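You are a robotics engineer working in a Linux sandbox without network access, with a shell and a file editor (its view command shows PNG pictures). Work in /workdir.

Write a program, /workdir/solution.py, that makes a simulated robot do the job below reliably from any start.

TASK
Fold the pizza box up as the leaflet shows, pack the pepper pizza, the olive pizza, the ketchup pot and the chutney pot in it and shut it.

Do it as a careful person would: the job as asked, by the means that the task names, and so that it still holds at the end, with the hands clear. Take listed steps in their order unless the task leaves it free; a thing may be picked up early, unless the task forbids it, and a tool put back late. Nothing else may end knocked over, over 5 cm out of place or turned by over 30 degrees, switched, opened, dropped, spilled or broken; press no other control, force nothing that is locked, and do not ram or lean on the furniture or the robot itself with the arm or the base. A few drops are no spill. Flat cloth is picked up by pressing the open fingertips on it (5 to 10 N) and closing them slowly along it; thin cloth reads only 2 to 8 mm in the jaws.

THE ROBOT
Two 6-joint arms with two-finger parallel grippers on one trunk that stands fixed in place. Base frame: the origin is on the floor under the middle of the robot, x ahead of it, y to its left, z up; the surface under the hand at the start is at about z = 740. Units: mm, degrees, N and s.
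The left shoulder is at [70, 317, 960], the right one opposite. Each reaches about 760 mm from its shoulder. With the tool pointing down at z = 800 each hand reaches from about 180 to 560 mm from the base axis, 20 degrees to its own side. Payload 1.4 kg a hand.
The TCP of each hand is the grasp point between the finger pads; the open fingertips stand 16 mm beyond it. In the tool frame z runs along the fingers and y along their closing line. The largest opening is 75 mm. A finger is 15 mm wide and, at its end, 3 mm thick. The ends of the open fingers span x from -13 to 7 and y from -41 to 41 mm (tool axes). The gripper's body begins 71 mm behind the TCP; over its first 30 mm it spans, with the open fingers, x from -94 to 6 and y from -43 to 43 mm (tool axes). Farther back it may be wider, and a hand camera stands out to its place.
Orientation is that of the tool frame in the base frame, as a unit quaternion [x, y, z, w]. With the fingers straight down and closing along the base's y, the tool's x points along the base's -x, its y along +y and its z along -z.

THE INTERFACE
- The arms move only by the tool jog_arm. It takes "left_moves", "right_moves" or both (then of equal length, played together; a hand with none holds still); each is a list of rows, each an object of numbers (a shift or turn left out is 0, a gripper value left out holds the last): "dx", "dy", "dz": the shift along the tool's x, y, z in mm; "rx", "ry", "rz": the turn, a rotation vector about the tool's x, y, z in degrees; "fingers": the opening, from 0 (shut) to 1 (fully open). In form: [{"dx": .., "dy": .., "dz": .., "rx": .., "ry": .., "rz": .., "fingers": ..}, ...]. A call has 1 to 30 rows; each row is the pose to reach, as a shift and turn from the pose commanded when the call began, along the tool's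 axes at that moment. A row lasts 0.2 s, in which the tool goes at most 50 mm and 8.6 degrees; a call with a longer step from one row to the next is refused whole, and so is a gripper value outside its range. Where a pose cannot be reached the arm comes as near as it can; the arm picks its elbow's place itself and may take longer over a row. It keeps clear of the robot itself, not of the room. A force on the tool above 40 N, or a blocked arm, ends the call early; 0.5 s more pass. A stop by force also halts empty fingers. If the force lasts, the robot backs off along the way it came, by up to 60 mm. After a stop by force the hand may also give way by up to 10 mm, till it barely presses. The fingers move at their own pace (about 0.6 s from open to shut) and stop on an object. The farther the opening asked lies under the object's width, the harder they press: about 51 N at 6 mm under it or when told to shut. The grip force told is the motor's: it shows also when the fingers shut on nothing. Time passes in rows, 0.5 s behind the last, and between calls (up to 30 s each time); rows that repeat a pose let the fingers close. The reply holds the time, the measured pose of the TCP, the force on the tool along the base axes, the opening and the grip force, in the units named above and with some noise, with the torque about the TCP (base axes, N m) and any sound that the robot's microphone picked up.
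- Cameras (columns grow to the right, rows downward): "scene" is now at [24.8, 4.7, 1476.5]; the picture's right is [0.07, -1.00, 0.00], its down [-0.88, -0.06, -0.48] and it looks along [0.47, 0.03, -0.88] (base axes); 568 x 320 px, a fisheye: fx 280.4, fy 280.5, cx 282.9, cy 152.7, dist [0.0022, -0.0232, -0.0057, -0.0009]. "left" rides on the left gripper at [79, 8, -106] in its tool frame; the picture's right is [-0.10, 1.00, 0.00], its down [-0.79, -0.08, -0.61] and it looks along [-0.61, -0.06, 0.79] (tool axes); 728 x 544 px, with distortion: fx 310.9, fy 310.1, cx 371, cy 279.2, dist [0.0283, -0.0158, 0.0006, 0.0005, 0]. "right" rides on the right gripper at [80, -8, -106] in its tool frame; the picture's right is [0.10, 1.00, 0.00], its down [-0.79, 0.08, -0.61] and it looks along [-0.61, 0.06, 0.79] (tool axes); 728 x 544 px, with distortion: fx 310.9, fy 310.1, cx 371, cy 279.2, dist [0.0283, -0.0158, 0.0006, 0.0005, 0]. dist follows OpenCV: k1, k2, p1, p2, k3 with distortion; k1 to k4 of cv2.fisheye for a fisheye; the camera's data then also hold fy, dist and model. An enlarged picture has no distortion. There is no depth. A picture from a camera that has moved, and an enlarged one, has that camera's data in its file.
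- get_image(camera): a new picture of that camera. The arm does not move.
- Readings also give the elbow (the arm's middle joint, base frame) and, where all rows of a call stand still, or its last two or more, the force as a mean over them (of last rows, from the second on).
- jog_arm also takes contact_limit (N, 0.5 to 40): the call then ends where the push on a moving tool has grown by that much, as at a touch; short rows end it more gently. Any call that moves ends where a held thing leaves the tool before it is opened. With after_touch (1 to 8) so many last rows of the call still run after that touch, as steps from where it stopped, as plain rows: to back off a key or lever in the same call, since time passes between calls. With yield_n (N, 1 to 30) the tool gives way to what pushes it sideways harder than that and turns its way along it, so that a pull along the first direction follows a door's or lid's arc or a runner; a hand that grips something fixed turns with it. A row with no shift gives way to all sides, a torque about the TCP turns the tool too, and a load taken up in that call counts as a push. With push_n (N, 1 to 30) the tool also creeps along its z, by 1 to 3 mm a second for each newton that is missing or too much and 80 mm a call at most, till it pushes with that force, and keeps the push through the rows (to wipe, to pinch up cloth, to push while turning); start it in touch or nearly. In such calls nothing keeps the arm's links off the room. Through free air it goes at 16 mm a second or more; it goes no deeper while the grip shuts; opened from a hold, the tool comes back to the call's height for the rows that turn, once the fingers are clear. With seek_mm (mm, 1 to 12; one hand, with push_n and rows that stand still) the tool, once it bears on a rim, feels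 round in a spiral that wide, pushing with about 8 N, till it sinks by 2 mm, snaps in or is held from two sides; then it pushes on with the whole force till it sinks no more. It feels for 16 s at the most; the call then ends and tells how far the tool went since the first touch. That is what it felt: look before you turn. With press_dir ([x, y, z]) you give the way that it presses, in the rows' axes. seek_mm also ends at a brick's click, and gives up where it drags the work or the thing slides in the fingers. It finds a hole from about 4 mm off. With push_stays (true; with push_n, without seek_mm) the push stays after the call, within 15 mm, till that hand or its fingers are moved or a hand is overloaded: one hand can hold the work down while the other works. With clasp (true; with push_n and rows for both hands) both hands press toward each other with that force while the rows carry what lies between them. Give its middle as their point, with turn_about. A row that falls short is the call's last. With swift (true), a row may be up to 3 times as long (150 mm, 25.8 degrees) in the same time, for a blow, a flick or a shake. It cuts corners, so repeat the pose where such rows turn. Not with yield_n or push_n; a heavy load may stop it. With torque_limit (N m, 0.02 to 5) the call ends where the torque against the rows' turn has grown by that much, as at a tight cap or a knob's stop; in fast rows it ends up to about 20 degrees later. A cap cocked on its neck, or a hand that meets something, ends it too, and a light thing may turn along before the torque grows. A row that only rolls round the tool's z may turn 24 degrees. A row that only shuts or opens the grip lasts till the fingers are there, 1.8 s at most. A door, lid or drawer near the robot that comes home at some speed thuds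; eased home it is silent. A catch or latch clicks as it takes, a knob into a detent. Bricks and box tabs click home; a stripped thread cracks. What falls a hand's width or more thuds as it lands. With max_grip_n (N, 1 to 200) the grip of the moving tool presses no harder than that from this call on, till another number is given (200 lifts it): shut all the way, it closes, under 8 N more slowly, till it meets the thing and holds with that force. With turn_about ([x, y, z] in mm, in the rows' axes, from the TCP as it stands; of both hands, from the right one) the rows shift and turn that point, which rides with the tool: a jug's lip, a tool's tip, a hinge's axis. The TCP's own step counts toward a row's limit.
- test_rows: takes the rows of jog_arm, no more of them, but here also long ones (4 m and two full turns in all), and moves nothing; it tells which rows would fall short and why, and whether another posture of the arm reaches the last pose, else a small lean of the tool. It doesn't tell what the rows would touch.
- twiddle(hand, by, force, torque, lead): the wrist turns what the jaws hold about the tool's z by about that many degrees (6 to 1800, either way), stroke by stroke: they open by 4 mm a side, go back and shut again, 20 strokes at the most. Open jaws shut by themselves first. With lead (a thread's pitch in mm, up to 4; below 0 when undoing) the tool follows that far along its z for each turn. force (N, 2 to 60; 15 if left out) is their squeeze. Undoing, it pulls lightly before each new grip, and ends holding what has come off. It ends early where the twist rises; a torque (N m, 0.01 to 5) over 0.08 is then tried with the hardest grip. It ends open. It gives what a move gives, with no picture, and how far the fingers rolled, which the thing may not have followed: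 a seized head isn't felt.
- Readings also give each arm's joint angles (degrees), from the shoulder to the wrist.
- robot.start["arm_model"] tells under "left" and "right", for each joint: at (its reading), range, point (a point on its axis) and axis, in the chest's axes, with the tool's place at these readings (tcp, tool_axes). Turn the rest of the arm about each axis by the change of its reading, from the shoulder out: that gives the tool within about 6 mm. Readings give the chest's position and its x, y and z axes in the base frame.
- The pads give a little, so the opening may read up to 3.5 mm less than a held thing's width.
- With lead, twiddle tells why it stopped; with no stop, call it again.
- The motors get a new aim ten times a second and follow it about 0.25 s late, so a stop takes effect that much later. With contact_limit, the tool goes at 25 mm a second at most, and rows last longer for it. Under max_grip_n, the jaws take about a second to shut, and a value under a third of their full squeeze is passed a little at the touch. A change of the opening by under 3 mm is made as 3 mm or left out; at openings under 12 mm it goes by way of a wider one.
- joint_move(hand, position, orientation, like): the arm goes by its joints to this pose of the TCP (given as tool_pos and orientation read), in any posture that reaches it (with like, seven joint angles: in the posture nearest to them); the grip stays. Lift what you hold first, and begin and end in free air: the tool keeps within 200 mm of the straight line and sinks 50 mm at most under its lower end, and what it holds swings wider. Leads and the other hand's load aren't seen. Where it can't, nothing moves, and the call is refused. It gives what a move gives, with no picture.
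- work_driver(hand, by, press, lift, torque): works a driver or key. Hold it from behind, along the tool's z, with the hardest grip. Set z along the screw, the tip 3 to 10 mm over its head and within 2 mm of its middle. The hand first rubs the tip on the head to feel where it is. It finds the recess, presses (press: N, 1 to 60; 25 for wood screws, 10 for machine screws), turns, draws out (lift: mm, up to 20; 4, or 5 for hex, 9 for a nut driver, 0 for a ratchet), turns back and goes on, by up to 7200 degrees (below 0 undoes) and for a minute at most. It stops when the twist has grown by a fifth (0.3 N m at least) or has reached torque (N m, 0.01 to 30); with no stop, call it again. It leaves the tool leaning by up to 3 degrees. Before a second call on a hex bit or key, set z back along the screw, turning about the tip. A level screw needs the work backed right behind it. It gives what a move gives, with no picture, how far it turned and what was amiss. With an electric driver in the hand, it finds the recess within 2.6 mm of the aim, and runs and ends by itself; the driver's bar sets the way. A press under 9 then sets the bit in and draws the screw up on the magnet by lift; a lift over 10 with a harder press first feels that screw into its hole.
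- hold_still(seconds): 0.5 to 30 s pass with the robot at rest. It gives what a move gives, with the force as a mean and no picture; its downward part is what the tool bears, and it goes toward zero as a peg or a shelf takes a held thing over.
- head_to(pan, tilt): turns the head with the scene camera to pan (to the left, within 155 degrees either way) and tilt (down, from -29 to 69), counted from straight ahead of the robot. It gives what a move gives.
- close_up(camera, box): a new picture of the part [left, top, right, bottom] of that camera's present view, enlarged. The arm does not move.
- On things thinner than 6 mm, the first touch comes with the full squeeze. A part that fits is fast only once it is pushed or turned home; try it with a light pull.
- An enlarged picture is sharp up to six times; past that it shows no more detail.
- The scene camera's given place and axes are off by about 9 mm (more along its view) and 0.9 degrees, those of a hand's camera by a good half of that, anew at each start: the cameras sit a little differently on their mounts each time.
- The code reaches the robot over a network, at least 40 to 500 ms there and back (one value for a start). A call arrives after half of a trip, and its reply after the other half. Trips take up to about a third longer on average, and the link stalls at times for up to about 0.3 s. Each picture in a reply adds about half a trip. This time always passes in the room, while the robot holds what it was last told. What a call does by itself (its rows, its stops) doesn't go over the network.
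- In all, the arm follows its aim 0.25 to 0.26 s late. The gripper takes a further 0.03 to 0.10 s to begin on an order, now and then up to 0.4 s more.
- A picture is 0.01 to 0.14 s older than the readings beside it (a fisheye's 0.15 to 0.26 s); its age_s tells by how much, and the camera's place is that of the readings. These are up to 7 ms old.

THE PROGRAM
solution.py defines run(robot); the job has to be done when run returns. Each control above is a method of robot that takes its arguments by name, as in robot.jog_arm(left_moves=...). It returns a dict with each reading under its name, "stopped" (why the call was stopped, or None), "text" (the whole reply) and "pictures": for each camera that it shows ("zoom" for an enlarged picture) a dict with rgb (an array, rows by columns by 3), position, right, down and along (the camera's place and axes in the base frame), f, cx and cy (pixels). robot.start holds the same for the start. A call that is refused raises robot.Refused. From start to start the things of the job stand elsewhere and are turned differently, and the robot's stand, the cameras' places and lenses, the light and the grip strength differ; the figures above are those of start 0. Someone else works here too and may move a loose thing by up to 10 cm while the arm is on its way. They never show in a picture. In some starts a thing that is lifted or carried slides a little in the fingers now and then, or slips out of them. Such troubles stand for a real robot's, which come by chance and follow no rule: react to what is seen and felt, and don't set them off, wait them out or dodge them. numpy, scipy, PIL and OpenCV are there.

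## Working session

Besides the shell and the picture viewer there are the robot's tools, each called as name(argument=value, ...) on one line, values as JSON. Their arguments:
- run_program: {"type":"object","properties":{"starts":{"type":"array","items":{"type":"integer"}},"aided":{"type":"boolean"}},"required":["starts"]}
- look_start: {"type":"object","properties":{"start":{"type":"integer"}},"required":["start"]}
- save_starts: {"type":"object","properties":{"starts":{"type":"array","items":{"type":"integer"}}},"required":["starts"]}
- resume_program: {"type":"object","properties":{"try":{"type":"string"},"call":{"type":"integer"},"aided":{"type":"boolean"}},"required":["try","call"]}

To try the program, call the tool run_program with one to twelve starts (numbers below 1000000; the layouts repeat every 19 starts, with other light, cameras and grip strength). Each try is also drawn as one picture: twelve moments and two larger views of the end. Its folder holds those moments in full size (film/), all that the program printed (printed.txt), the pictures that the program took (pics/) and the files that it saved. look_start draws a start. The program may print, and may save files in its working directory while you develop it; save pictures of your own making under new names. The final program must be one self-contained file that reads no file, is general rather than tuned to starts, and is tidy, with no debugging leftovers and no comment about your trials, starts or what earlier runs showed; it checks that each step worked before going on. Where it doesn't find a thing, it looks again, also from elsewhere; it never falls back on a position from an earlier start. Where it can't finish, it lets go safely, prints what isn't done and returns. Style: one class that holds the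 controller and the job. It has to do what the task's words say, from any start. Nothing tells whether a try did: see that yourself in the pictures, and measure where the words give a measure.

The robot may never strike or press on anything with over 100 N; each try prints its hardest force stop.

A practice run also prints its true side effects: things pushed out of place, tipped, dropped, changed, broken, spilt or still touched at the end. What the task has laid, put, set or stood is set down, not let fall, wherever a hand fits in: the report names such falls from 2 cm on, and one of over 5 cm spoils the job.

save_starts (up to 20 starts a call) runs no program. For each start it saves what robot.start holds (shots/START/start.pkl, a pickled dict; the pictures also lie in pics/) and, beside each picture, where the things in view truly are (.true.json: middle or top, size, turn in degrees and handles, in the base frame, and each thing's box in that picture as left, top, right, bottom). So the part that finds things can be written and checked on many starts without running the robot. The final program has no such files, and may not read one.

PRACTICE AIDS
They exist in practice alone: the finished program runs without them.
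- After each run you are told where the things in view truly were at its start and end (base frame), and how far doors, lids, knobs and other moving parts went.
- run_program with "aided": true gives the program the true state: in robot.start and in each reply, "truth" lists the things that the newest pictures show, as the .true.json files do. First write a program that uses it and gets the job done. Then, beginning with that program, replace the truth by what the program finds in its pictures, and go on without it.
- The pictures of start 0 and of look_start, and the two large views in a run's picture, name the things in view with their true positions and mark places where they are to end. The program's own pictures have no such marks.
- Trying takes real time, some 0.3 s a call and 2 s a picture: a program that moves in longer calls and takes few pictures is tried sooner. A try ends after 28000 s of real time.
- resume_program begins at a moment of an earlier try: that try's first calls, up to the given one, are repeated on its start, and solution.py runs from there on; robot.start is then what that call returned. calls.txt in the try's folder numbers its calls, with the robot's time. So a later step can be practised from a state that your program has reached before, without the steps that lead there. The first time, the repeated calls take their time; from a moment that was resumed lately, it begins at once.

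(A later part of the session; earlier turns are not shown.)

```bash
cd /workdir; cat src/c4_box.py src/d_plan.py src/e_fold.py
```

```text
    # ---------------------------------------------------------------- seeing how far the box is folded

    def box_maps(self, view, scale):
        """What speaks for card at each pixel of a view, and for an edge in each of six directions."""
        pale, _, bright = self.colours(view)
        dark = cv2.morphologyEx(np.uint8(bright < -1.1), cv2.MORPH_OPEN, np.ones((5, 5)))
        seen = ~self.hidden(view) & (cv2.dilate(dark, np.ones((7, 7))) == 0)
        floor = self.table_room(self.on_table(view, self.pixels(view), 0)) < 8
        card = (np.clip(pale, 0.15, 0.75) - 0.45) / 0.6 * (seen & ~floor)
        blue = cv2.GaussianBlur(np.log(view['rgb'][..., 2] + np.float32(20)), (0, 0), 0.9)
        dy, dx = np.gradient(blue)
        weight = seen * (cv2.dilate(pale, np.ones((5, 5))) > 0.6)
        edges = []
        for c, s in zip(*cos_sin(np.arange(0, 180, 30))):
            strength = np.clip((abs(c * dy - s * dx) - abs(c * dx + s * dy) - 0.006) / 0.03, 0, 1)
            edges.append(cv2.GaussianBlur(np.float32(strength * weight), (0, 0), 1.3 * scale) - 0.08 * seen)
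        return cv2.resize(np.float32(card), None, fx=0.5, fy=0.5, interpolation=cv2.INTER_AREA), np.float32(edges)

    def agreement(self, view, maps, scale, states):
        """How well a view agrees with each state of the box: its pose of four numbers and its creases' angles."""
        card, edges = maps
        origin, frame = self.box_frame(states[:, :4])
        axes, shifts = (np.stack(part, 1) for part in zip(*self.panel_frames(dict(zip(self.angles, states[:, 4:].T))).values()))
        axes, shifts = frame[:, None] @ axes, origin[:, None] + apply(frame[:, None], shifts)
        eyes = ((view['position'] - shifts)[..., None, :] @ axes)[..., 0, :]

        covered = np.zeros((len(states),) + card.shape, np.uint8)
        for number, outline in enumerate(self.outlines):
            face = shifts[:, number] + CARD * axes[:, number, :, 2] * (eyes[:, number, 2:] > CARD / 2)
            pixels = self.project(view, face[:, None] + outline @ axes[:, number, :, :2].transpose(0, 2, 1))[0]
            for mask, polygon in zip(covered, np.int32(np.clip(4 * pixels - 2, -3e4, 3e4))):
                cv2.fillPoly(mask, [polygon], 1, shift=3)
        area = np.array([cv2.sumElems(cv2.bitwise_and(card, card, mask=mask))[0] for mask in covered]) * 4 / scale ** 2

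        panel, places, outward = (part[::2] for part in self.rim)
        points = shifts[:, panel] + apply(axes[:, panel], places)
        pixels = self.project(view, points)[0]
        along = self.project(view, points + apply(axes[:, panel], np.cross(Z, outward)))[0] - pixels
        direction = np.round(np.degrees(np.arctan2(along[..., 1], along[..., 0])) / 30) % 6
        found = map_coordinates(edges, [direction, pixels[..., 1], pixels[..., 0]], order=1)
        for number, outline in enumerate(self.outlines):
            local, eye = (points - shifts[:, number, None]) @ axes[:, number] - CARD / 2 * Z, eyes[:, number, None]
            crossing = local[..., :2] + (eye - local)[..., :2] * local[..., 2:] / (local[..., 2:] - eye[..., 2:] + 1e-6)
            found *= ~((local[..., 2] * np.sign(eye[..., 2]) < -2) & ((crossing > outline.min(0)) & (crossing < outline.max(0))).all(-1))
        return area / 40 + (found * np.minimum(np.linalg.norm(along, axis=-1) / scale, 1.3)).sum(1)

    def fit_box(self, view, doubts, doubt=8.0):
        """The pose and the angles of the box that agree best with a view. The doubts tell by how much the angles
        of some creases may have changed, the doubt how far the box may have moved."""
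        scale = view['f'][0] / (np.linalg.norm(self.in_room(np.zeros(3)) - view['position']) if view['camera'] == 'scene' else 220)
        maps = self.box_maps(view, scale)
        expected = np.r_[self.box[:3], 0, list(self.angles.values())]
        spread = np.r_[doubt, doubt, doubt / 2.5, 3 if view['camera'] in HANDS else 0.1, [max(doubts[name], 0.1) for name in self.angles]]
        state, units = expected.copy(), np.eye(len(expected))

        def best(steps):
            states = state + np.vstack([0 * state, steps])
            states[:, 4:] = np.clip(states[:, 4:], -4, 135)
            scores = self.agreement(view, maps, scale, states) - 0.7 * np.log1p(((states - expected) / spread) ** 2).sum(1)
            return states[scores.argmax()], scores.max()

        for reach in (1, 0.5, 0.2):
            for size in (1, 0.6, 0.35, 0.2):
                steps = np.zeros((40, len(state)))
                steps[:, :4] = self.random.normal(size=(40, 4)) * spread[:4] * size * reach
                state, score = best(steps)
            for number in np.argsort(-spread[4:], kind='stable') + 4:
                if spread[number] > (1 if reach == 0.5 else 3):
                    span = 3 * spread[number] * (1 if reach > 0.2 else 0.15)
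                    state, score = best(np.linspace(-span, span, 7 + 2 * int(span / 3))[:, None] * units[number])
        return state[:4], dict(zip(self.angles, state[4:])), score

    # ---------------------------------------------------------------- choosing hands and postures

    @staticmethod
    def tool_axes(push, back=0.0, lean=0.0, flip=1):
        """Fingers down and closing along the way of the push; leaning back from that way, and sideways."""
        upright = np.stack([np.cross(flip * push, -Z), flip * push, -Z], 1)
        return turn(back * np.cross(push, Z)) @ upright @ about(1, lean)

    @staticmethod
    def option(axes, places, opening, finger=0, cost=0.0, **more):
        """One way to do a step: the places that a fingertip passes in the box frame, with the tool's axes."""
        places = np.array(places, float)
        axes = np.broadcast_to(axes, (len(places), 3, 3))
        return dict(axes=axes, tcp=places - axes @ vec(0, finger * opening / 2, TIP), opening=opening,
                    finger=finger, cost=cost, **more)

    def clear_of_card(self, options, angles, skip, wanted=8.0):
        """The options in which the hand keeps off the panels that it isn't meant to touch."""
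        balls = self.hand_balls(options[0]['opening'])
        middles = np.array([o['tcp'][:, None] + balls[:, :3] @ o['axes'].transpose(0, 2, 1) for o in options])
        distance = (self.card_distance(middles, angles, skip) - balls[:, 3]).min((1, 2))
        return [dict(o, cost=o['cost'] + max(wanted - d, 0) / wanted) for o, d in zip(options, distance) if d > 0]

    @staticmethod
    def tightness(room, least, ample):
        """The cost of having little room."""
        return np.where(room > least, 5 * np.maximum((ample - room) / (ample - least), 0) ** 3, np.inf)

    def rate(self, hand, options, boxes, avoid=None):
        """The cost of each option for a hand, with the box at each of these places; and the joint angles."""
        origin, frame = self.box_frame(boxes)
        frame = frame[:, None, None]
        tcp = origin[:, None, None] + apply(frame, [o['tcp'] for o in options])
        q = self.solve(hand, tcp, frame @ np.array([o['axes'] for o in options]))
        margin = self.joint_margin(hand, q).min(-1)
        usable = (margin > 1) & (abs(np.diff(q[..., 5])).max(-1, initial=0) < 150)
        middles, radii = self.arm_balls(hand, q[usable], options[0]['opening'])
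        room = np.full(margin.shape, -1.0)
        avoid = self.loose_things() if avoid is None else avoid
        near = self.things_distance(middles, [name for name in self.things if name not in avoid]) + 8
        guarded = box_distance(self.arm_balls(hand, q[usable] - self.offsets[hand], options[0]['opening'])[0], *PLATFORM) - 14
        room[usable] = (np.minimum(self.room_distance(middles), np.minimum(near, guarded)) - radii).min((-1, -2))
        cost = [o['cost'] for o in options] + self.tightness(margin, 1, 15) + self.tightness(room, 4, 26)
        if 'foot' in options[0]:
            feet = origin[:, None] + apply(frame[:, 0], [o['foot'] for o in options])
            cost = cost + self.tightness(self.table_room(feet), 6, 25)
        return cost, q

    def choose(self, works, holds, boxes, fares, hands=HANDS):
        """The cheapest place for the box, with an option for the working hand and one for the other."""
        best = (np.inf, self.box, None, None)
        for hand in hands:
            work_cost, work_q = self.rate(hand, works, boxes)
            order = np.argsort(work_cost.min(1) + fares)[:np.isfinite(work_cost.min(1)).sum()]
            if len(order) == 0:
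                continue
            order = order[np.unique(np.int32(np.linspace(0, 1, 90) ** 2 * (len(order) - 1)))]
            if holds is None:
                n, i = order[0], work_cost[order[0]].argmin()
                best = min(best, (fares[n] + work_cost[n, i], boxes[n], dict(works[i], hand=hand), None), key=lambda plan: plan[0])
                continue
            hold_cost, hold_q = self.rate(OTHER[hand], holds, boxes[order])
            bound = work_cost[order].min(1) + hold_cost.min(1) + fares[order]
            for m in np.argsort(bound):
                if bound[m] >= best[0]:
                    break
                n = order[m]
                i, j = (np.argsort(cost)[:min(most, np.isfinite(cost).sum())] for cost, most in ((work_cost[n], 24), (hold_cost[m], 70)))
                gap = self.gap(self.arm_balls(hand, work_q[n, i][:, None, works[0].get('alone', 0):], works[0]['opening']),
                               self.arm_balls(OTHER[hand], hold_q[m, j][None, :, -1:], holds[0]['opening'])).min(-1)
                total = fares[n] + work_cost[n, i][:, None] + hold_cost[m, j] + self.tightness(gap, 18, 60)
                a, b = np.unravel_index(total.argmin(), total.shape)
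                if total[a, b] < best[0]:
                    best = (total[a, b], boxes[n], dict(works[i[a]], hand=hand), dict(holds[j[b]], hand=OTHER[hand]))
        return best

    def hold_options(self, spots, angles):
        """Ways to press the base on the table with the shut fingers."""
        options = []
        tilts = [(0, 0)] + list(itertools.product((20, 36), range(0, 360, 45)))
        for spot, (tilt, toward), roll in itertools.product(spots, tilts, range(0, 360, 60)):
            axes = turn(tilt * vec(*cos_sin(toward), 0)) @ about(2, roll) @ np.diag([-1.0, 1, -1])
            options.append(self.option(axes, [vec(*spot[:2], CARD + 60), vec(*spot[:2], CARD)], 0, cost=spot[2] + (tilt / 50) ** 2, spot=vec(*spot[:2], CARD), foot=vec(*spot[:2], 0)))
        return self.clear_of_card(options, angles, ['base'] + [name for name in angles if self.lies_flat(name, angles)])

    def lies_flat(self, name, angles):
        return name == 'base' or (abs(angles[name]) < 8 and self.lies_flat(PANELS[name][0], angles))

    # ---------------------------------------------------------------- strokes

    def on_panel(self, name, point, **changes):
        """Where a point of the flat blank lies in the box frame, with some creases at other angles."""
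        angles = dict(self.angles, **{key.replace('_', ' '): value for key, value in changes.items()})
        axes, shift = self.panel_frames(angles)[name]
        return shift + axes @ vec(*point)

    def stroke(self, way, place, force=(0, 0, 0), opening=None, axes=None):
        """The waypoint for the working fingertip of an option at a place in the box frame, or in the option's own."""
        origin, frame = self.box_frame(way.get('frame'))
        return self.waypoint(way['hand'], origin + frame @ place, frame @ (way['axes'][0] if axes is None else axes),
                             way['opening'] if opening is None else opening, way['finger'], frame @ vec(*force))

    def felt(self, way):
        """Where the working fingertip is, in the box frame."""
        origin, frame = self.box_frame(way.get('frame'))
        return (self.fingertip(way['hand'], way['finger']) - origin) @ frame

    def press(self, hold):
        """Presses the base on the table."""
        hand, spot = hold['hand'], hold['spot']
        self.settle(hand, self.stroke(hold, spot + 10 * Z))
        self.move({hand: [self.stroke(hold, spot - 3 * Z)]}, 5)
        spot = self.felt(hold)
        self.move({hand: [self.stroke(hold, spot, -force * Z) for force in (8, 16, 24)]}, 8)
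        self.bear_down(hand, self.stroke(hold, spot, -24 * Z), 0, 23)
        self.st('hold', hand)

    def let_up(self, hold):
        spot = self.felt(hold)
        self.move({hold['hand']: [self.stroke(hold, spot, -6 * Z), self.stroke(hold, spot + 8 * Z), self.stroke(hold, spot + 68 * Z)]}, 20)

    def ear_pose(self, ear, flip, lean, angle, side):
        """The place between the fingertips and the tool's axes that hold an ear at these angles of its own and of its side."""
        sign, end = SIDES[ear.split()[0]], 1 if 'back' in ear else -1
        axes, shift = self.panel_frames({**self.angles, ear: angle, PANELS[ear][0]: side})[ear]
        grasp = np.stack([flip * end * Y, np.cross(-sign * X, flip * end * Y), -sign * X], 1) @ about(1, -flip * lean)
        return shift + axes @ vec(sign * 131, end * (93.1 + 40 - lean / 8), CARD / 2), axes @ grasp

    def ear_options(self, ear):
        """Ways to take an ear from above and turn it in, all the way or a part of it."""
        options, start = [], self.angles[ear]
        grasps = [(1, 0), (1, 14), (1, 28), (-1, -24), (-1, -12), (-1, 0), (-1, 12), (-1, 24)]
        for (flip, lean), askew, (most, cost) in itertools.product(grasps, (0, 24), ((145, 0), (132, 0.6), (100, 2.8), (80, 3.2))):
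            if most > 100 or start < 30:
                above = self.ear_pose(ear, flip, lean, start, 86)[0] + 50 * Z
                places, axes = zip(*[self.ear_pose(ear, flip, lean, angle, 86) for angle in np.linspace(start + askew, most, 5)])
                options.append(self.option(np.array([axes[0], *axes]), [above, *places], 44, cost=cost + (lean / 40) ** 2 + askew / 80,
                                           flip=flip, lean=lean, most=most, askew=askew))
        return options

    def fold_ear(self, way, ear):
        hand, side, most = way['hand'], self.angles[PANELS[ear][0]], way['most']

        def hold(angle, side, opening, height=0.0, askew=0.0):
            place = self.ear_pose(ear, way['flip'], way['lean'], angle, side)[0]
            axes = self.ear_pose(ear, way['flip'], way['lean'], angle + askew, side)[1]
            return self.stroke(way, place + height * Z, opening=opening, axes=axes)

        start, upright = self.angles[ear], max(side, 84)
        self.settle(hand, hold(start, side, 44, 30, way['askew']))
        self.move({hand: [hold(start, side, 44, 0, way['askew']), hold(start, side, 16, 0, way['askew']),
                          hold(start + way['askew'], upright, 0)]}, 10, rest=4, max_grip_n=25)
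        self.st('grip', hand)
        start += way['askew']
        self.doubts[ear] = 30
        for part in np.array_split(np.linspace(start, most, 24), 3):
            self.move({hand: [hold(angle, upright, 0) for angle in part]}, 12)
            self.st(f'ear {part[-1]:.0f}', hand)
        self.snap()
        self.call('hold_still', seconds=20 if most == 132 else 8)
        rest = 0.62 * most
        self.expect(20, **{ear: 0.6 * most - 2})
        self.doubts[PANELS[ear][0]] = 0 if self.locked else 6
        self.move({hand: [hold(angle, upright, 0) for angle in np.linspace(most, rest, 10)] + [hold(rest, upright, 30)] * 3 + [hold(rest, upright, 30, 55)]}, 15)
        self.st('rest', hand)

    def front_options(self):
        """Ways to raise the front wall with one finger and to fold its inner wall down with the other."""
        path = [(-185, 95, 0), (-185, 35, 0), (-155, 80, -18), (-152, 2, 14), (-98, 45, 14), (-98, 45, 40), (-98, 22, 0), (-98, 75, 0)]
        return [self.option([self.tool_axes(Y, back, lean, flip) for _, _, back in path], [(x, y, z) for y, z, _ in path], OPEN, -flip,
                            (lean / 45) ** 2 + abs(x) / 100, x=x, lean=lean, flip=flip)
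                for x, lean, flip in itertools.product((-20, 0, 20), (-30, -15, 0, 15, 30), (1, -1))]

    def lift_front(self, way):
        """Pulls the front wall off the table by the upright inner wall."""
        hand, wall = way['hand'], self.angles['front wall']
        slope = wall + self.bent('inner wall')

        def hold(share, opening, height=0.0):
            angle, upright = wall + share * (56 - wall), slope + share * (108 - slope)
            place = self.on_panel('inner wall', (way['x'], -178, CARD / 2), front_wall=angle, wall_top=upright - angle - self.angles['inner wall'])
            axes = self.tool_axes(Y, np.clip(90 - upright, -18, 14), way['lean'], way['flip'])
            return self.stroke(dict(way, finger=0), place + height * Z, opening=opening, axes=axes)

        self.settle(hand, hold(0, 50, 35))
        self.move({hand: [hold(0, 50), hold(0, 16), hold(0, 0)]}, 10, rest=4, max_grip_n=30)
        self.st('grip', hand)
        self.move({hand: [hold(share, 0) for share in np.linspace(0, 1, 12)]}, 8, rest=2)
        self.st('lifted', hand)
        self.move({hand: [hold(share, 0) for share in np.linspace(1, 0.5, 5)] + [hold(0.5, 40)] * 3 + [hold(0.5, 40, 40)]}, 10)
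        self.st('rest', hand)

    def lock_front(self, way):
        hand, x = way['hand'], way['x']

        def spot(y, z, back, opening=OPEN, push=0.0, down=0.0, asked=None):
            axes = self.tool_axes(Y, back, way['lean'], way['flip'])
            row = self.stroke(way, vec(x, y, z), push * Y, opening, axes)
            row[:6] += self.spring(hand, row[:6], vec(0, -way['finger'] * opening / 2, TIP), -down * Z)
            return np.r_[row[:6], opening if asked is None else asked]

        def behind(angle):
            _, y, z = self.on_panel('front wall', (0, -152, -1), front_wall=angle)
            height = min(z - 4, 16)
            return spot(y + height * 0.25, min(z - height + max(angle - 70, 0) / 2, 45), 14, push=2 + angle / 30)

        wall = self.angles['front wall']
        _, y, z = self.on_panel('front wall', (0, -152, -1))
        self.move({hand: [spot(y - 12, 75, 14)]}, 20)
        self.settle(hand, spot(y - 12, z + 15, 14))
        self.move({hand: [spot(y - 12, max(z - 16, 1), 14)]}, 10)
        self.move({hand: [behind(angle) for angle in np.linspace(wall, 90, 12)]}, 8)
        self.st('wall', hand, way['finger'])
        self.move({hand: [spot(-98.1, 44, back, push=5) for back in (20, 27, 34, 40)]}, 8)
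        self.st('tilted', hand, way['finger'])
        self.snap()
        rows = []
        for slope, back, radius in ((36, 40, 33), (20, 34, 33), (0, 23, 33), (-20, 15, 33), (-35, 11, 34), (-50, 7, 36), (-60, 3, 39)):
            c, s = cos_sin(slope)
            ahead, z = 8.2 + radius * c - 1.5 * s, 52 + radius * s + 1.5 * c + (4 if slope > 30 else 0)
            tilt = cos_sin(back)
            rows += [spot(-98.1, z - ahead * tilt[1] / tilt[0], back, ahead / tilt[0], 4, 6 * c * (slope < 10))] * 2
        self.move({hand: rows}, 6, max_grip_n=200)
        self.st('down', hand, way['finger']); self.st('   B', hand, -way['finger'])
        self.heard = ''
        for height in (14, 11, 8):
            self.move({hand: [spot(-98.1, height, 0, 28, 3)]}, 6, max_grip_n=200)
            self.move({hand: [spot(-98.1, height, 0, 12, 3, 0, 0)]}, 4, rest=6)
            self.st('pinch', hand, way['finger'])
            if self.reading[hand + '_grip_width'] < 12:
                self.move({hand: [spot(-98.1, height, 0, 10, 0, 0, 0)]}, rest=10, max_grip_n=4)
                self.st('eased', hand, way['finger'])
                if 'click' not in self.heard:
                    self.move({hand: [spot(-98.1, height - 3, 0, 10, 0, 8, 0)]}, 3, rest=4, max_grip_n=8)
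                    self.st('dragged', hand, way['finger'])
            if 'click' in self.heard:
                break
        self.move({hand: [spot(-98.1 - gap, 14, 0, 10 + 2 * gap) for gap in (5, 10, 15)] + [spot(-113, 80, 0, 40)]}, 15, max_grip_n=200)
        self.st('rest', hand, way['finger'])
        return 'click' in self.heard
```

```bash
cd /workdir; cat src/f_straddle.py src/j_job.py src/x_dev.py
```

```text
    # ---------------------------------------------------------------- folding a panel with one hand

    def straddle_options(self, name):
        """Ways to fold a panel with one hand: one finger pins its parent down, the other takes its edge."""
        hinge, push, width, shifts = self.crease_of(name)
        options = []
        for shift, lean, flip in itertools.product(shifts, (-26, -13, 0, 13), (1, -1)):
            if name.endswith('wall') and (lean > 0 or abs(shift + flip * (30 + 0.7 * lean)) > 3):
                continue
            middle = hinge + shift * np.cross(push, Z)
            near, far = middle + (OPEN - 6 - width) * push, middle + (width + 6) * push
            axes = [self.tool_axes(push, -tilt, lean, flip) for tilt in (0, 0, 20, TILT, TILT)]
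            options.append(self.option(axes, [near + 65 * Z, near, near, near, far], OPEN, flip, (lean / 25) ** 2,
                                       foot=middle + 15 * push, hinge=middle, push=push, width=width, lean=lean, flip=flip))
        family = [other for other in self.angles if name in (other, PANELS[other][0])] + ['wall top', 'front wall'] * name.endswith('wall')
        return self.clear_of_card(options, self.angles, family + [other for other in PANELS if self.lies_flat(other, self.angles)]) or options

    @staticmethod
    def crease_of(name):
        """A flat panel's crease, the way from its edge to the crease, its width and places along it."""
        if name == 'flap':
            return vec(0, 329.5, CARD / 2), -Y, 41.9, (-45, 0, 45)
        if name.endswith('wall'):
            shifts = (-30, -21, -12, 12, 21, 30)
            return (vec(0, -149, CARD / 2), Y, 50, shifts) if name == 'inner wall' else (vec(0, -96.6, CARD / 2), Y, 55, shifts)
        sign = SIDES[name.split()[0]]
        if name.endswith('wing'):
            return vec(sign * 97.1, 252, CARD / 2), -sign * X, 42.2, (-32, 0, 32)
        return vec(sign * 101.6, 0, CARD / 2), -sign * X, 49.9, (-60, -30, 0, 30, 60)

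    def span(self, width, foothold, depth, angle):
        """The tool's tilt and opening at which the outer finger holds a panel at this angle, its edge so deep in the jaws."""
        c, s = cos_sin(angle)
        ahead, up = foothold + width * c + CARD / 2 * s, width * s - CARD / 2 * c - CARD / 2
        tilt = min(np.degrees(np.arctan2(up, ahead) - np.arcsin(min(depth / np.hypot(ahead, up), 1))), TILT)
        if angle - tilt < 90 and angle < 90 + TILT:
            return tilt, np.dot((ahead, up), cos_sin(tilt))
        radius = min((foothold * cos_sin(TILT)[1] + CARD) / max(cos_sin(angle - TILT)[1], 0.1), width - 12)
        ahead, up = foothold + radius * c + CARD / 2 * s, radius * s - CARD / 2 * c - CARD / 2
        return np.degrees(np.arctan2(up, ahead)), np.hypot(ahead, up)

    def straddle(self, way, angle, goal):
        """One stroke that bends a panel on from this angle. Gives the angle at which it should come to rest."""
        hand, flip, push, width = way['hand'], way['flip'], way['push'], way['width']
        frame = self.box_frame(way['frame'])[1]
        c, s = cos_sin(angle)
        for foothold in np.arange(width + 7, 0, -0.5):
            depth = min(width * s, max(width - foothold * cos_sin(TILT)[1], 12))
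            if self.span(width, foothold, depth, angle)[1] < OPEN - 6:
                break
        foot = way['hinge'] + foothold * push + (CARD / 2 + 6 * abs(cos_sin(way['lean'])[1])) * Z

        def pose(place, tilt, opening, press, lift, asked):
            axes = self.tool_axes(push, -tilt, way['lean'], flip)
            row = self.stroke(way, place, -press * Z, opening, axes)
            q = self.stroke(way, place, opening=opening, axes=axes)[:6]
            row[:6] += self.spring(hand, q, vec(0, -flip * opening / 2, TIP), frame @ axes @ (-lift * Z))
            return np.r_[row[:6], asked]

        tilt, opening = self.span(width, foothold, depth, angle)
        lift = -3 if angle < 6 else 0
        self.settle(hand, pose(foot + 8 * Z, tilt, OPEN, 0, 0, OPEN))
        self.move({hand: [pose(foot - 3 * Z, tilt, OPEN, 0, 0, OPEN)]}, 4)
        foot = self.felt(way)
        trim = self.trim[hand]
        self.move({hand: [pose(foot, tilt, OPEN, press, lift, OPEN) for press in (10, 24)]}, 6)
        self.bear_down(hand, pose(foot, tilt, OPEN, 24, lift, OPEN), flip, 22)
        squeeze = np.interp(angle, [4, 20], [way.get('squeeze', 20), 12])
        self.move({hand: [pose(foot, tilt, opening, 28, lift, opening - 8)]}, 6, rest=3, max_grip_n=squeeze)
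        self.st(f'squeeze{squeeze:.0f} a{angle:.0f} d{foothold:.0f} h{depth:.0f} t{tilt:.0f} w{opening:.0f}', hand, flip)
        slack = self.reading[hand + '_grip_width'] - opening
        reached, steep, held = angle, 0.0, True
        while reached < goal and held:
            rows = []
            for _ in range(4 if reached < 8 else 3):
                reached = min(reached + 4 + reached / 30, goal)
                tilt, opening = self.span(width, foothold, depth, reached)
                steep = np.clip((reached - tilt - 25) / 25, 0, 1)
                opening += slack * (1 - steep)
                rows.append(pose(foot, tilt, opening, 31, 3 * (1 - steep), opening - 8 + 6.5 * steep))
                if tilt >= TILT and reached - tilt < 42 or tilt > TILT + 7:
                    goal = reached
            held = self.move({hand: rows}, 6, holding=steep < 0.9, max_grip_n=(squeeze if reached < 25 else 12) + 5 * steep)
            self.st(f'to {reached:.0f} t{tilt:.0f} w{opening:.0f}', hand, flip)
            held &= self.reading[hand + '_grip_width'] < opening + 4.5 and (depth > 10 or self.reading[hand + '_gripper_force'] > 1.5)
            lacking = np.clip(self.force(hand)[2], 20, 28) - self.force(hand)[2]
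            self.trim[hand] = self.trim[hand] + self.spring(hand, rows[-1][:6], TIP * Z, -np.clip(lacking, -6, 6) * Z) * [1, 1, 1, 0, 0, 0]
        if held and reached > 125:
            self.call('hold_still', seconds=15); self.st('dwell', hand, flip)
        foot, opening, tilt = np.r_[self.felt(way)[:2], foot[2]], self.reading[hand + '_grip_width'], max(tilt, 25 * steep)
        if held or depth > 10:
            stages = (min(opening + 8, OPEN), 20), ((opening + OPEN) / 2, 15), (OPEN, 10)
            self.move({hand: [pose(foot, tilt, wider, press, 0, wider) for wider, press in stages]}, 8, max_grip_n=200)
            opening = OPEN
        self.trim[hand] = trim
        self.move({hand: [pose(foot + height * Z, tilt, wider, 0, 0, wider) for height, wider in ((8, opening), (25, OPEN))]}, 14, rest=2, max_grip_n=200)
        self.st('rest', hand, flip)
        return max(0.58 * (reached - 13) + 0.075 * reached * (held and reached > 125), angle)

    # ---------------------------------------------------------------- keeping track

    def set_box(self, pose):
        """Notes a new place of the box, and of what is in it."""
        packed = {name: self.relative(place, self.box) for name, place in self.things.items() if name not in self.loose_things()}
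        self.box = pose[:3]
        self.things.update({name: self.absolute(place, self.box) for name, place in packed.items()})

    def expect(self, doubt, **angles):
        """Notes at what angles a stroke should have left some creases, and how unsure that is."""
        for key, angle in angles.items():
            self.angles[key.replace('_', ' ')], self.doubts[key.replace('_', ' ')] = angle, doubt

    def look(self):
        """Parks the arms and sees where the box stands and how far it is folded."""
        self.park(*HANDS)
        points = self.in_room(self.shape_points(self.angles))
        view = self.picture('scene', np.vstack([points + shift for shift in (vec(45, 45, 0), vec(-45, -45, 0), vec(45, -45, 50))]))
        pose, self.angles, _ = self.fit_box(view, self.doubts)
        self.set_box(pose)
        self.doubts = {name: min(doubt, 3) for name, doubt in self.doubts.items()}
        if self.bent('right wing') > 80 and self.angles['back wall'] < 30:
            self.look_at_things()

    def glance(self, way):
        """Sees the box from the hand that is about to work on it."""
        pose, angles, _ = self.fit_box(self.picture(way['hand']), self.doubts)
        self.angles.update({name: angles[name] for name, doubt in self.doubts.items() if doubt > 3})
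        self.set_box(pose)
        way['frame'] = pose

    def look_at_things(self):
        """Finds the tray, the pizzas and the pots."""
        def around(pose, reach):
            return self.picture('scene', self.grid(pose, reach, reach, 20).reshape(-1, 3))

        tray = self.things['tray']
        view = around(tray, 220)
        pose, _ = self.find_tray(view, tray, 120)
        self.things['tray'] = np.r_[pose[:2], tray[2] + (pose[2] - tray[2] + 90) % 180 - 90]
        views = [(view, pose, 190), (around(self.box, 150), self.box, 130)]
        for name in PLACES:
            found = [self.find_thing(view, name, middle, reach) for view, middle, reach in views]
            self.things[name] = max(found, key=lambda fit: fit[1])[0]

    # ---------------------------------------------------------------- the job

    def arrange(self, works, holds=None, shapes=()):
        """Chooses hands and postures for a step. Slides the box first where that makes the step easier."""
        for attempt in range(4):
            cost, _, way, hold = self.choose(works, holds, self.box[None], np.zeros(1))
            if any(self.box_room(self.box, shape) < 4 for shape in shapes):
                cost = np.inf
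            if cost < 1.5 + attempt or attempt == 3:
                break
            least, place, _, _ = self.choose(works, holds, *self.placements(*shapes))
            self.note('place', cost, least, place)
            if least >= cost - 0.2 or abs(place - self.box).max() < 1:
                break
            self.slide(place)
            self.look()
        if way is None:
            raise Trouble('no hand can get at it')
        self.note('plan', cost, way, hold)
        return way, hold

    def approach(self, way):
        """Brings a hand over its work and looks from there."""
        place = way['tcp'][0] + way['axes'][0] @ vec(0, way['finger'] * way['opening'] / 2, TIP)
        self.travel(way['hand'], self.stroke(way, place), rest=2)
        self.glance(way)

    def let_go(self):
        """Opens the hands a little and lifts them straight off their work."""
        for hand in HANDS:
            if abs(self.aimed_joints(hand) - PARKED).max() > 8:
                self.trim[hand], (position, axes) = np.zeros(6), self.pose(hand)
                opening = min(self.reading[hand + '_grip_width'] + 14, OPEN)
                for heights in ((0,), (0, 0, 0), (15, 40, 70)):
                    points = [np.r_[self.solve(hand, position + height * Z, axes), opening] for height in heights]
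                    self.play({hand: self.rows_through(hand, points, 20)}, max_grip_n=200)
                    self.anchor(hand)

    def bent(self, name):
        return self.angles[name] + (self.angles['wall top'] if name == 'inner wall' else 0)

    def bend(self, name):
        """Overbends a panel, stroke by stroke, till it stays up."""
        most, enough = BENDS[name.split()[-1]]
        way, _ = self.arrange(self.straddle_options(name))
        self.approach(way)
        start = self.box
        for _ in range(8):
            before = self.bent(name)
            if before >= enough or np.linalg.norm(self.box - start) > 35:
                break
            way['squeeze'] = self.random.choice([16, 22, 28])
            rest = self.straddle(way, before, most + 6 * (before > enough - 12))
            creases = ('wall top', name) if name == 'inner wall' else (name,)
            self.expect(25, **{crease: self.angles[crease] + (rest - before) / len(creases) for crease in creases})
            if name.endswith('side'):
                self.doubts.update({ear: 10 for ear in self.angles if PANELS[ear][0] == name})
            self.glance(way)
        self.move({way['hand']: [self.stroke(way, self.felt(way) + 45 * Z, axes=way['axes'][2])]}, 20)

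    def turn_ear(self, ear):
        spots = [(x, y, 0) for x in (-55, 0, 55) for y in (-55, 0, 60)]
        way, hold = self.arrange(self.ear_options(ear), self.hold_options(spots, self.angles))
        self.approach(hold)
        self.press(hold)
        self.doubts[ear] = max(self.doubts[ear], 8)
        self.approach(way)
        self.fold_ear(way, ear)
        self.let_up(hold)

    def roll_front(self):
        spots = [(x, y, 0) for x in (-55, 0, 55) for y in (20, 45, 70)]
        way, hold = self.arrange(self.front_options(), self.hold_options(spots, self.angles))
        self.approach(hold)
        self.press(hold)
        self.approach(way)
        if self.angles['front wall'] < 15:
            self.lift_front(way)
            self.expect(12, front_wall=19, wall_top=self.angles['wall top'])
            self.glance(way)
        self.expect(25, front_wall=self.angles['front wall'], wall_top=self.angles['wall top'], inner_wall=self.angles['inner wall'])
        self.locked = self.lock_front(way)
        if self.locked:
            self.expect(0, front_wall=90, wall_top=84, inner_wall=96, left_front_ear=90, right_front_ear=90, left_side=90, right_side=90)
        else:
            self.expect(25, front_wall=50, wall_top=80, inner_wall=30)
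        self.let_up(hold)

    def is_packed(self, name):
        x, y, angle = self.relative(self.things[name], self.box) - [*PLACES[name], 0]
        return abs(x) < 8 and abs(y) < 12 and (name.endswith('pot') or abs((angle + 90) % 180 - 90) < 12)

    def pack(self, name):
        """Puts a thing into the box, after bringing the box and the tray within one hand's reach."""
        for attempt in range(3):
            cost, way, goal = self.plan_carry(name)
            if cost < 1.5 + attempt or attempt == 2:
                break
            least, box, tray = self.plan_packing([other for other in PLACES if not self.is_packed(other)])
            self.note('packing', cost, least, box, tray)
            if not np.isfinite(least) or abs(np.r_[box - self.box, tray - self.things['tray']]).max() < 1:
                break
            if abs(box - self.box).max() > 1:
                self.slide(box)
                self.look()
            if abs(tray - self.things['tray']).max() > 1:
                self.home = self.things['tray'] if self.home is None else self.home
                self.draw_tray(tray)
            self.look()
        if not np.isfinite(cost):
            raise Trouble('no hand can get at it')
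        self.note('plan', cost, way)
        self.carry(name, way, goal)

    def tray_is_home(self):
        return self.home is None or (abs(self.things['tray'] - self.home) < [20, 20, 12]).all()

    def raise_back(self):
        shapes = [{**self.angles, 'lid': angle} for angle in (15, 30, 50, 75)]
        way, hold = self.arrange(self.shut_options(), self.wall_options(), shapes)
        self.approach(hold)
        self.hold_wall(hold)
        self.approach(way)
        self.raise_lid(way, hold)
        self.expect(20, back_wall=47, lid=36)

    def shut(self):
        way, post = self.arrange(self.tuck_options(), self.post_options())
        self.approach(way)
        self.shut_lid(way, post)
        self.expect(10, back_wall=88)
        self.expect(30, lid=90, flap=85)

    def get_ready(self):
        for hand in HANDS:
            q = self.aimed_joints(hand)
            self.move({hand: [np.r_[q[0], PARKED[1:5], q[5], OPEN], np.r_[PARKED, OPEN]]}, 45)
        self.call('head_to', pan=-8, tilt=62)
        self.call('hold_still', seconds=0.5)
        self.calibrate()
        self.look_at_things()

    def steps(self):
        """The steps of the job in their order: what to do, whether it is done, and how to do it."""
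        angles = self.angles
        raised = angles['back wall'] > 30

        def bend(name, settled):
            return f'fold the {name}', settled or self.bent(name) > BENDS[name.split()[-1]][1] - 4 - 12 * (name == 'flap'), self.bend, name

        def ears(end, settled):
            return [(f'turn in the {ear}', settled or angles[ear] > 72, self.turn_ear, ear) for ear in (f'left {end} ear', f'right {end} ear')]

        sides = [bend(f'{side} side', self.locked or angles[f'{side} front ear'] > 30) for side in SIDES]
        return [*sorted(sides, key=lambda step: not step[1] and self.choose(self.straddle_options(step[3]), None, self.box[None], np.zeros(1))[0]),
                *ears('front', self.locked), bend('inner wall', self.locked), ('lock the front wall', self.locked, self.roll_front),
                *ears('back', raised), *[bend(name, raised) for name in ('flap', 'left wing', 'right wing')],
                *[(f'pack the {name}', raised or self.is_packed(name), self.pack, name) for name in PLACES],
                ('put the tray back', self.tray_is_home(), self.draw_tray, self.home),
                ('raise the back wall', raised, self.raise_back),
                ('shut the lid', angles['back wall'] + angles['lid'] > 172, self.shut)]

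    def work(self):
        """Takes the first step that isn't done and looks at what came of it, till all are done."""
        tries = {}
        while True:
            left = [step for step in self.steps() if not step[1]]
            self.undone = [step[0] for step in left]
            if not left:
                return
            what, _, step, *arguments = left[0]
            tries[what] = tries.get(what, 0) + 1
            if tries[what] > 6:
                raise Trouble(f'could not {what}')
            try:
                step(*arguments)
            except Trouble as trouble:
                print(f'{what}: {trouble}')
                self.let_go()
            self.look()
            self.checkpoint(what)

import pickle, time, base64, zlib
np.set_printoptions(precision=1, suppress=True, linewidth=220)
SHORT={'lid flap':'flap','left lid wing':'left wing','right lid wing':'right wing'}
KNOWN={'mean force','time_s','tool_pos','orientation','contact_force','wrist_torque','grip_width','gripper_force','joint angles','elbow','chest position','chest axes','head pan, tilt','stopped','text','pictures','truth','arm_model'}
class Dev(PizzaBoxJob):
    def __init__(s, robot):
        s.T={}; s.calls=0; s.out=open('log.txt','w'); s.rec=[]; s.truth(robot.start); super().__init__(robot)
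    def truth(s,r):
        for t in r.get('truth',[]) or []: s.T[t['name']]=t
        s.seen=[t['name'] for t in r.get('truth',[]) or []]; s.fresh=[SHORT.get(n[10:],n[10:]) for n in s.seen]
    def call(s,control,**kw):
        r=super().call(control,**kw); s.calls+=1; s.truth(r)
        if r.get('stopped'): s.log('STOPPED',r['stopped'])
        for k in r:
            if 'joints allow' not in k and k not in KNOWN and k.replace('left_','').replace('right_','') not in KNOWN and control not in('get_image','close_up'): s.log('KEY',control,k,str(r[k])[:150])
        return r
    def log(s,*a): print(f'[{s.calls} {s.reading["time_s"]:.0f}s]',*a,file=s.out,flush=True)
    def tang(s): return {SHORT.get(n[10:],n[10:]):t['now'] for n,t in s.T.items() if 'now' in t and n.startswith('pizza box')}
    def tbox(s): b=s.T['pizza box']; return vec(*b['centre'][:2],b['yaw'])
    def state(s): return ' '.join(f"{''.join(w[0] for w in n.split()).upper()}={a:.0f}" for n,a in s.tang().items() if abs(a-s.__dict__.setdefault('shown',{}).get(n,0))>1.5 and not s.shown.__setitem__(n,a))+f" box{s.tbox()}"+(f" tilt{s.T['pizza box']['tilt']}" if s.T['pizza box']['tilt'] else '')
    def st(s,tag,h,finger=0):
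        fr=s.box_frame()[1]; s.log(tag,h[0],'tip',s.in_box(s.fingertip(h,finger)),'F',s.force(h)@fr,'lag',(s.aimed_joints(h)-s.joints(h))[3:],'w',s.reading[h+'_grip_width'],'g',s.reading[h+'_gripper_force'],s.state())
    def snap(s,P=(0,0,20),n=62):
        u=np.clip(s.project(s.placed(s.overview),s.in_room([P]))[0][0],[n,n],[568-n,320-n]); s.call('close_up',camera='scene',box=[int(x) for x in(u[0]-n,u[1]-n,u[0]+n,u[1]+n)]); s.log('snap')
    def keep(s):
        s.rec.append((s.calls,s.tbox(),s.tang(),{h:s.joints(h) for h in HANDS},dict(s.opening))); pickle.dump(s.rec,open('rec.pkl','wb'))
    def save(s,tag):
        d={k:v for k,v in s.__dict__.items() if k not in('robot','out','rim','reading','rec','picture')}; d['reading']={k:v for k,v in s.reading.items() if k not in('pictures','text','truth','arm_model')}
        pickle.dump(d,open(f'state_{tag}.pkl','wb')); s.log('SAVED',tag,'call',s.calls)
    def restore(s,blob):
        d=pickle.loads(zlib.decompress(base64.b64decode(blob))); s.__dict__.update(d); s.adrift={h:True for h in HANDS}
    def route(s,h,goal,opening):
        t=time.process_time()
        try: return super().route(h,goal,opening)
        finally:
            if time.process_time()-t>1.5: s.log('route cpu',h,round(time.process_time()-t,1),s.clearance(h,np.array([s.aimed_joints(h),goal]),opening),s.aimed_joints(h),goal)
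    def trace(s,h,l,e): pass
    def final(s): s.shown={}; return s.state()
    def settle(s,h,goal,*a):
        super().settle(h,goal,*a); e=s.pose(h)[0]-s.chain(h,goal[:6])[0]
        if np.linalg.norm(e)>3: s.log('UNSETTLED',h,e@s.box_frame()[1],'q',s.joints(h),'lack',goal[:6]-s.joints(h),'trim',s.trim[h],'F',s.force(h))
    def show(s,*a): s.st(*a)
```

```bash
cd /workdir; cat dev/base1.py dev/a1.py; cat tmp/g; cat tmp/dbg.py tmp/util.py tmp/ed.py tmp/v.py
```

```text
class E(Dev):
    """aided: truth stands in for the box fit; everything is recorded for offline tuning"""
    USE=0; zero=None
    def fake(s): return type(s.robot).__name__=='Fake'
    def note(s,tag,*a):
        def f(x):
            if isinstance(x,dict): return x['hand'][0]+str({k:(np.round(v,1).tolist() if k=='spot' else v) for k,v in x.items() if k in('flip','lean','x','most','askew','back','spot','side')})
            return np.round(x,2) if x is not None else ''
        s.log(tag,s.undone[0],*map(f,a),'box',s.box,'cpu',round(time.process_time()))
    def checkpoint(s,what): s.log('LOOKED',what,s.final()); s.save(str(s.calls)+'_'+what.replace(' ','_'))
    def mapped(s,n):
        t=s.T[n]; p=s.absolute(s.relative(vec(*t['centre'][:2],t['yaw']),s.zero[0]),s.zero[1]); return p
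    def calibrate(s):
        fits,tips=super().calibrate(); s.zero=(s.tbox(),s.box.copy())
        s.log('calibrated',s.box-s.tbox(),{c:(len(f),tips.get(c) is not None,round(abs(s.misfits(f,tips.get(c),s.offsets[c],s.mounts[c],s.box))[12:].max(),1)) for c,f in fits.items()})
    def view_of(s,camera,raw):
        v=super().view_of(camera,raw); v['call']=s.calls; return v
    def record(s,kind,view,**k):
        if s.fake(): return
        s.recs=getattr(s,'recs',0)+1
        st={a:getattr(s,a) for a in('box','angles','doubts','things','obstacles','table','palette','opening','offsets','mounts','locked')}
        png=cv2.imencode('.png',view['rgb'])[1]
        pickle.dump(dict(kind=kind,undone=s.undone[0],view={a:b for a,b in view.items() if a!='rgb'},png=png,state=st,q={h:s.joints(h) for h in HANDS},fresh=s.fresh,
            tbox=s.mapped('pizza box'),tang=s.tang(),tthings={n:s.mapped(n) for n in list(PLACES)+['serving tray'] if n in s.T},**k),open(f'rec_{s.calls:04d}_{s.recs:03d}.pkl','wb'))
    def peek(s,h):
        if not s.fake(): s.record('peek',s.picture(h))
    def fit_box(s,view,doubts,doubt=8.):
        if s.fake(): return np.r_[s.box[:3],0],dict(s.angles),0
        s.record('box',view,doubt=doubt)
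        p=s.mapped('pizza box'); p[2]=s.box[2]+(p[2]-s.box[2]+180)%360-180
        A={**s.angles,**{n:a for n,a in s.tang().items() if n in s.fresh}}
        if not s.USE: return np.r_[p,0],A,0
        q,B,sc=super().fit_box(view,doubts,doubt); bad={n:(round(A[n]),round(B[n])) for n in A if n in s.fresh and doubts[n]>3 and abs(A[n]-B[n])>9}
        miss=bad or (abs(q[:3]-p)>[10,10,4]).any(); s.log('MISS' if miss else 'fit',view['camera'],q-np.r_[p,0],{n:round(B[n]-A[n]) for n in A if doubts[n]>3},bad,round(sc))
        return (np.r_[p,0],A,sc) if miss and s.USE==1 else (q,B,sc)
    def sight(s,h,n):
        if s.fake(): return s.things[n]
        pic=s.picture; got=[]
        s.picture=lambda *a:got.append(pic(*a)) or got[-1]
        try: p=super().sight(h,n)
        finally: del s.picture
        s.record('sight',got[0],name=n); k='serving tray' if n=='tray' else n
        e=p-s.things[n]; s.log('sight',n,e)
        return p if s.USE==2 or (abs(e)<[10,10,6]).all() else s.things[n]
    def look_at_things(s):
        if s.fake() and len(s.things)>1: return
        super().look_at_things()
        if s.fake(): return
        s.log('things',*[f"{n[:4]}{(p-s.mapped(k)+[0,0,90])%[1e9,1e9,180]-[0,0,90] if 0 else np.r_[(p-s.mapped(k))[:2],((p-s.mapped(k))[2]+90)%180-90]}" for n,p in s.things.items() for k in ['serving tray' if n=='tray' else n] if k in s.T and k in s.seen])
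        if s.USE<2:
            for n in PLACES:
                if n in s.T and abs(s.mapped(n)-s.things[n])[:2].max()>12: s.log('MISS thing',n); s.things[n]=s.mapped(n)
def run(robot):
    s=E(robot)
    try:
        if BLOB: s.restore(BLOB)
        else: s.get_ready(); s.save('ready')
        s.work()
    except Trouble as e: print('NOT DONE',e)
    s.log('END',s.undone[:1],s.final())
#!/bin/bash
# g RUN_startN from to [egrep pattern] : compact log between call numbers
awk -v a=$2 -v b=$3 '{n=substr($1,2)+0; if(n>=a&&n<=b) print}' /workdir/runs/$1/log.txt | grep -v -e '   B' -e '^\[[0-9 s]*\] KEY jog_arm stopped' -e 'stops so far' -e '] snap' -e '] SAVED' -e '   outer' | grep -E "${4:-.}" | sed -E 's/^\[([0-9]+) [0-9]+s\]/\1/; s/ tip / /; s/np.float64//g; s/array//g; s/; the commanded pose is now the measured one//; s/, approached as far as the arm can//; s/ lag \[[^]]*\]//; s/\[ +/[/g; s/ +/ /g; s/\. / /g; s/\.\]/]/g; s/ cpu [0-9]+//; s/stopped in row//; s/ \(1 is at the shoulder\)//' | cut -c1-${5:-170}
import sys,pickle,numpy as np,cv2,os,io
sys.path.insert(0,'/workdir'); import solution as S
from util import sheet
from solution import *
class Rb:
    Refused=Exception
    def __init__(s,r): s.start=r
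def loadstate(p,cls=None):
    d=pickle.load(open(p,'rb')); j=(cls or S.PizzaBoxJob)(Rb(d['reading'])); j.__dict__.update(d); j.note=j.log=lambda *a:print(*a); return j
def top(j,boxes=(),arms=(),k=.32):
    im=np.full((int(1150*k),int(1700*k),3),255,np.uint8)
    def px(P): P=np.asarray(P); return np.int32(np.stack([(850-P[...,1])*k,(1000-P[...,0])*k],-1))
    def line(P,c): cv2.polylines(im,[px(P)],True,c,1,cv2.LINE_AA)
    def rect(pose,h): o,a=j.box_frame(np.array(pose,float)); return o+np.c_[np.array(h)*[[1,1],[-1,1],[-1,-1],[1,-1]],[0]*4]@a.T
    line(rect(*j.table),(0,100,200)); line(rect((23,0,0),(144,395)),(0,0,0))
    for n,p in j.things.items(): line(rect(p,np.array(SIZES[n.split()[-1]][:2])/2),(0,150,0))
    for n,(o,yaw,lo,hi,lean) in j.obstacles.items(): line(o+np.array([[lo[0],lo[1],0],[hi[0],lo[1],0],[hi[0],hi[1],0],[lo[0],hi[1],0]])@about(2,yaw).T,(255,0,255))
    for b,c in zip([j.box,*boxes],[(255,0,0),(0,0,255),(0,150,150)]*9):
        o,a=j.box_frame(np.array(b,float))
        for n,(ax,sh) in j.panel_frames(j.angles).items(): ol=np.array(PANELS[n][3]); line(o+(sh+np.c_[ol,[0]*len(ol)]@ax.T)@a.T,c)
    for h,q,w in arms:
        for m,r in zip(*j.arm_balls(h,q,w)): cv2.circle(im,tuple(px(m).tolist()),int(r*k),(90,90,90),1)
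    return im
import sys; sys.path.insert(0,'/workdir/dev')
from lib0 import *
import json,glob
def load(fn):
    p=json.load(open(fn.replace('.png','.json')))
    p={k:(np.array(v) if isinstance(v,list) else v) for k,v in p.items()}
    p['rgb']=cv2.imread(fn)[:,:,::-1].copy(); return p
def sheet(fns,cols,out='/workdir/tmp/a.png',w=None,crop=None):
    ims=[]
    for f in fns:
        i=cv2.imread(f) if isinstance(f,str) else f
        if crop: i=i[crop[1]:crop[3],crop[0]:crop[2]]
        if w: i=cv2.resize(i,(w,int(i.shape[0]*w/i.shape[1])),interpolation=cv2.INTER_AREA)
        i=i.copy()
        if isinstance(f,str): cv2.putText(i,f.split('/')[-1][:-4],(4,16),0,.5,(0,255,255),1)
        ims.append(i)
    H=max(i.shape[0] for i in ims); W=max(i.shape[1] for i in ims)
    rows=(len(ims)+cols-1)//cols; a=np.zeros((rows*H,cols*W,3),np.uint8)
    for k,i in enumerate(ims): a[k//cols*H:k//cols*H+i.shape[0],k%cols*W:k%cols*W+i.shape[1]]=i
    cv2.imwrite(out,a)
def scatter(x,y,c=None,title='',W=400,H=300):
    a=np.full((H,W,3),255,np.uint8); x=np.array(x,float); y=np.array(y,float)
    lo=np.array([x.min(),y.min()]); hi=np.array([x.max(),y.max()])+1e-9
    def px(u,v): return int(20+(u-lo[0])/(hi[0]-lo[0])*(W-40)),int(H-20-(v-lo[1])/(hi[1]-lo[1])*(H-50))
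    cv2.line(a,px(0,lo[1]),px(0,hi[1]),(200,200,200)); cv2.line(a,px(lo[0],0),px(hi[0],0),(200,200,200))
    for i in range(len(x)): cv2.circle(a,px(x[i],y[i]),2,[(200,0,0),(0,0,220),(0,150,0),(0,150,200),(150,0,150)][0 if c is None else int(c[i])%5],-1)
    cv2.putText(a,f'{title} x[{lo[0]:.2f},{hi[0]:.2f}] y[{lo[1]:.2f},{hi[1]:.2f}]',(4,16),0,.42,(0,0,0),1); return a
import os; os.chdir('/workdir')
def sub(f,a,b,n=1):
    f=f if '/' in f else [os.path.join('src',x) for x in sorted(os.listdir('src')) if x.startswith(f)][0]
    s=open(f).read(); assert s.count(a)>=1 and (n==0 or s.count(a)==n),(f,s.count(a),a); open(f,'w').write(s.replace(a,b))
def between(f,a,b,new):
    f=f if '/' in f else [os.path.join('src',x) for x in sorted(os.listdir('src')) if x.startswith(f)][0]
    s=open(f).read(); i=s.index(a); j=s.index(b,i+1) if b else len(s); open(f,'w').write(s[:i]+new+s[j:])
from util import *
import sys,os
d=sorted(glob.glob('/workdir/runs/*'),key=os.path.getmtime)[-1] if sys.argv[1]=='-' else glob.glob(f'/workdir/runs/{int(sys.argv[1]):03d}_*')[0]
pat=sys.argv[2].split(','); cols=int(sys.argv[3]); w=int(sys.argv[4])
f=[x for x in sorted(glob.glob(d+'/pics/*.png')) if any(p in os.path.basename(x) for p in pat) and '000_' not in os.path.basename(x)]
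if len(sys.argv)>5: f=eval('f['+sys.argv[5]+']')
print(d,len(f)); sheet(f,cols,w=w)
```

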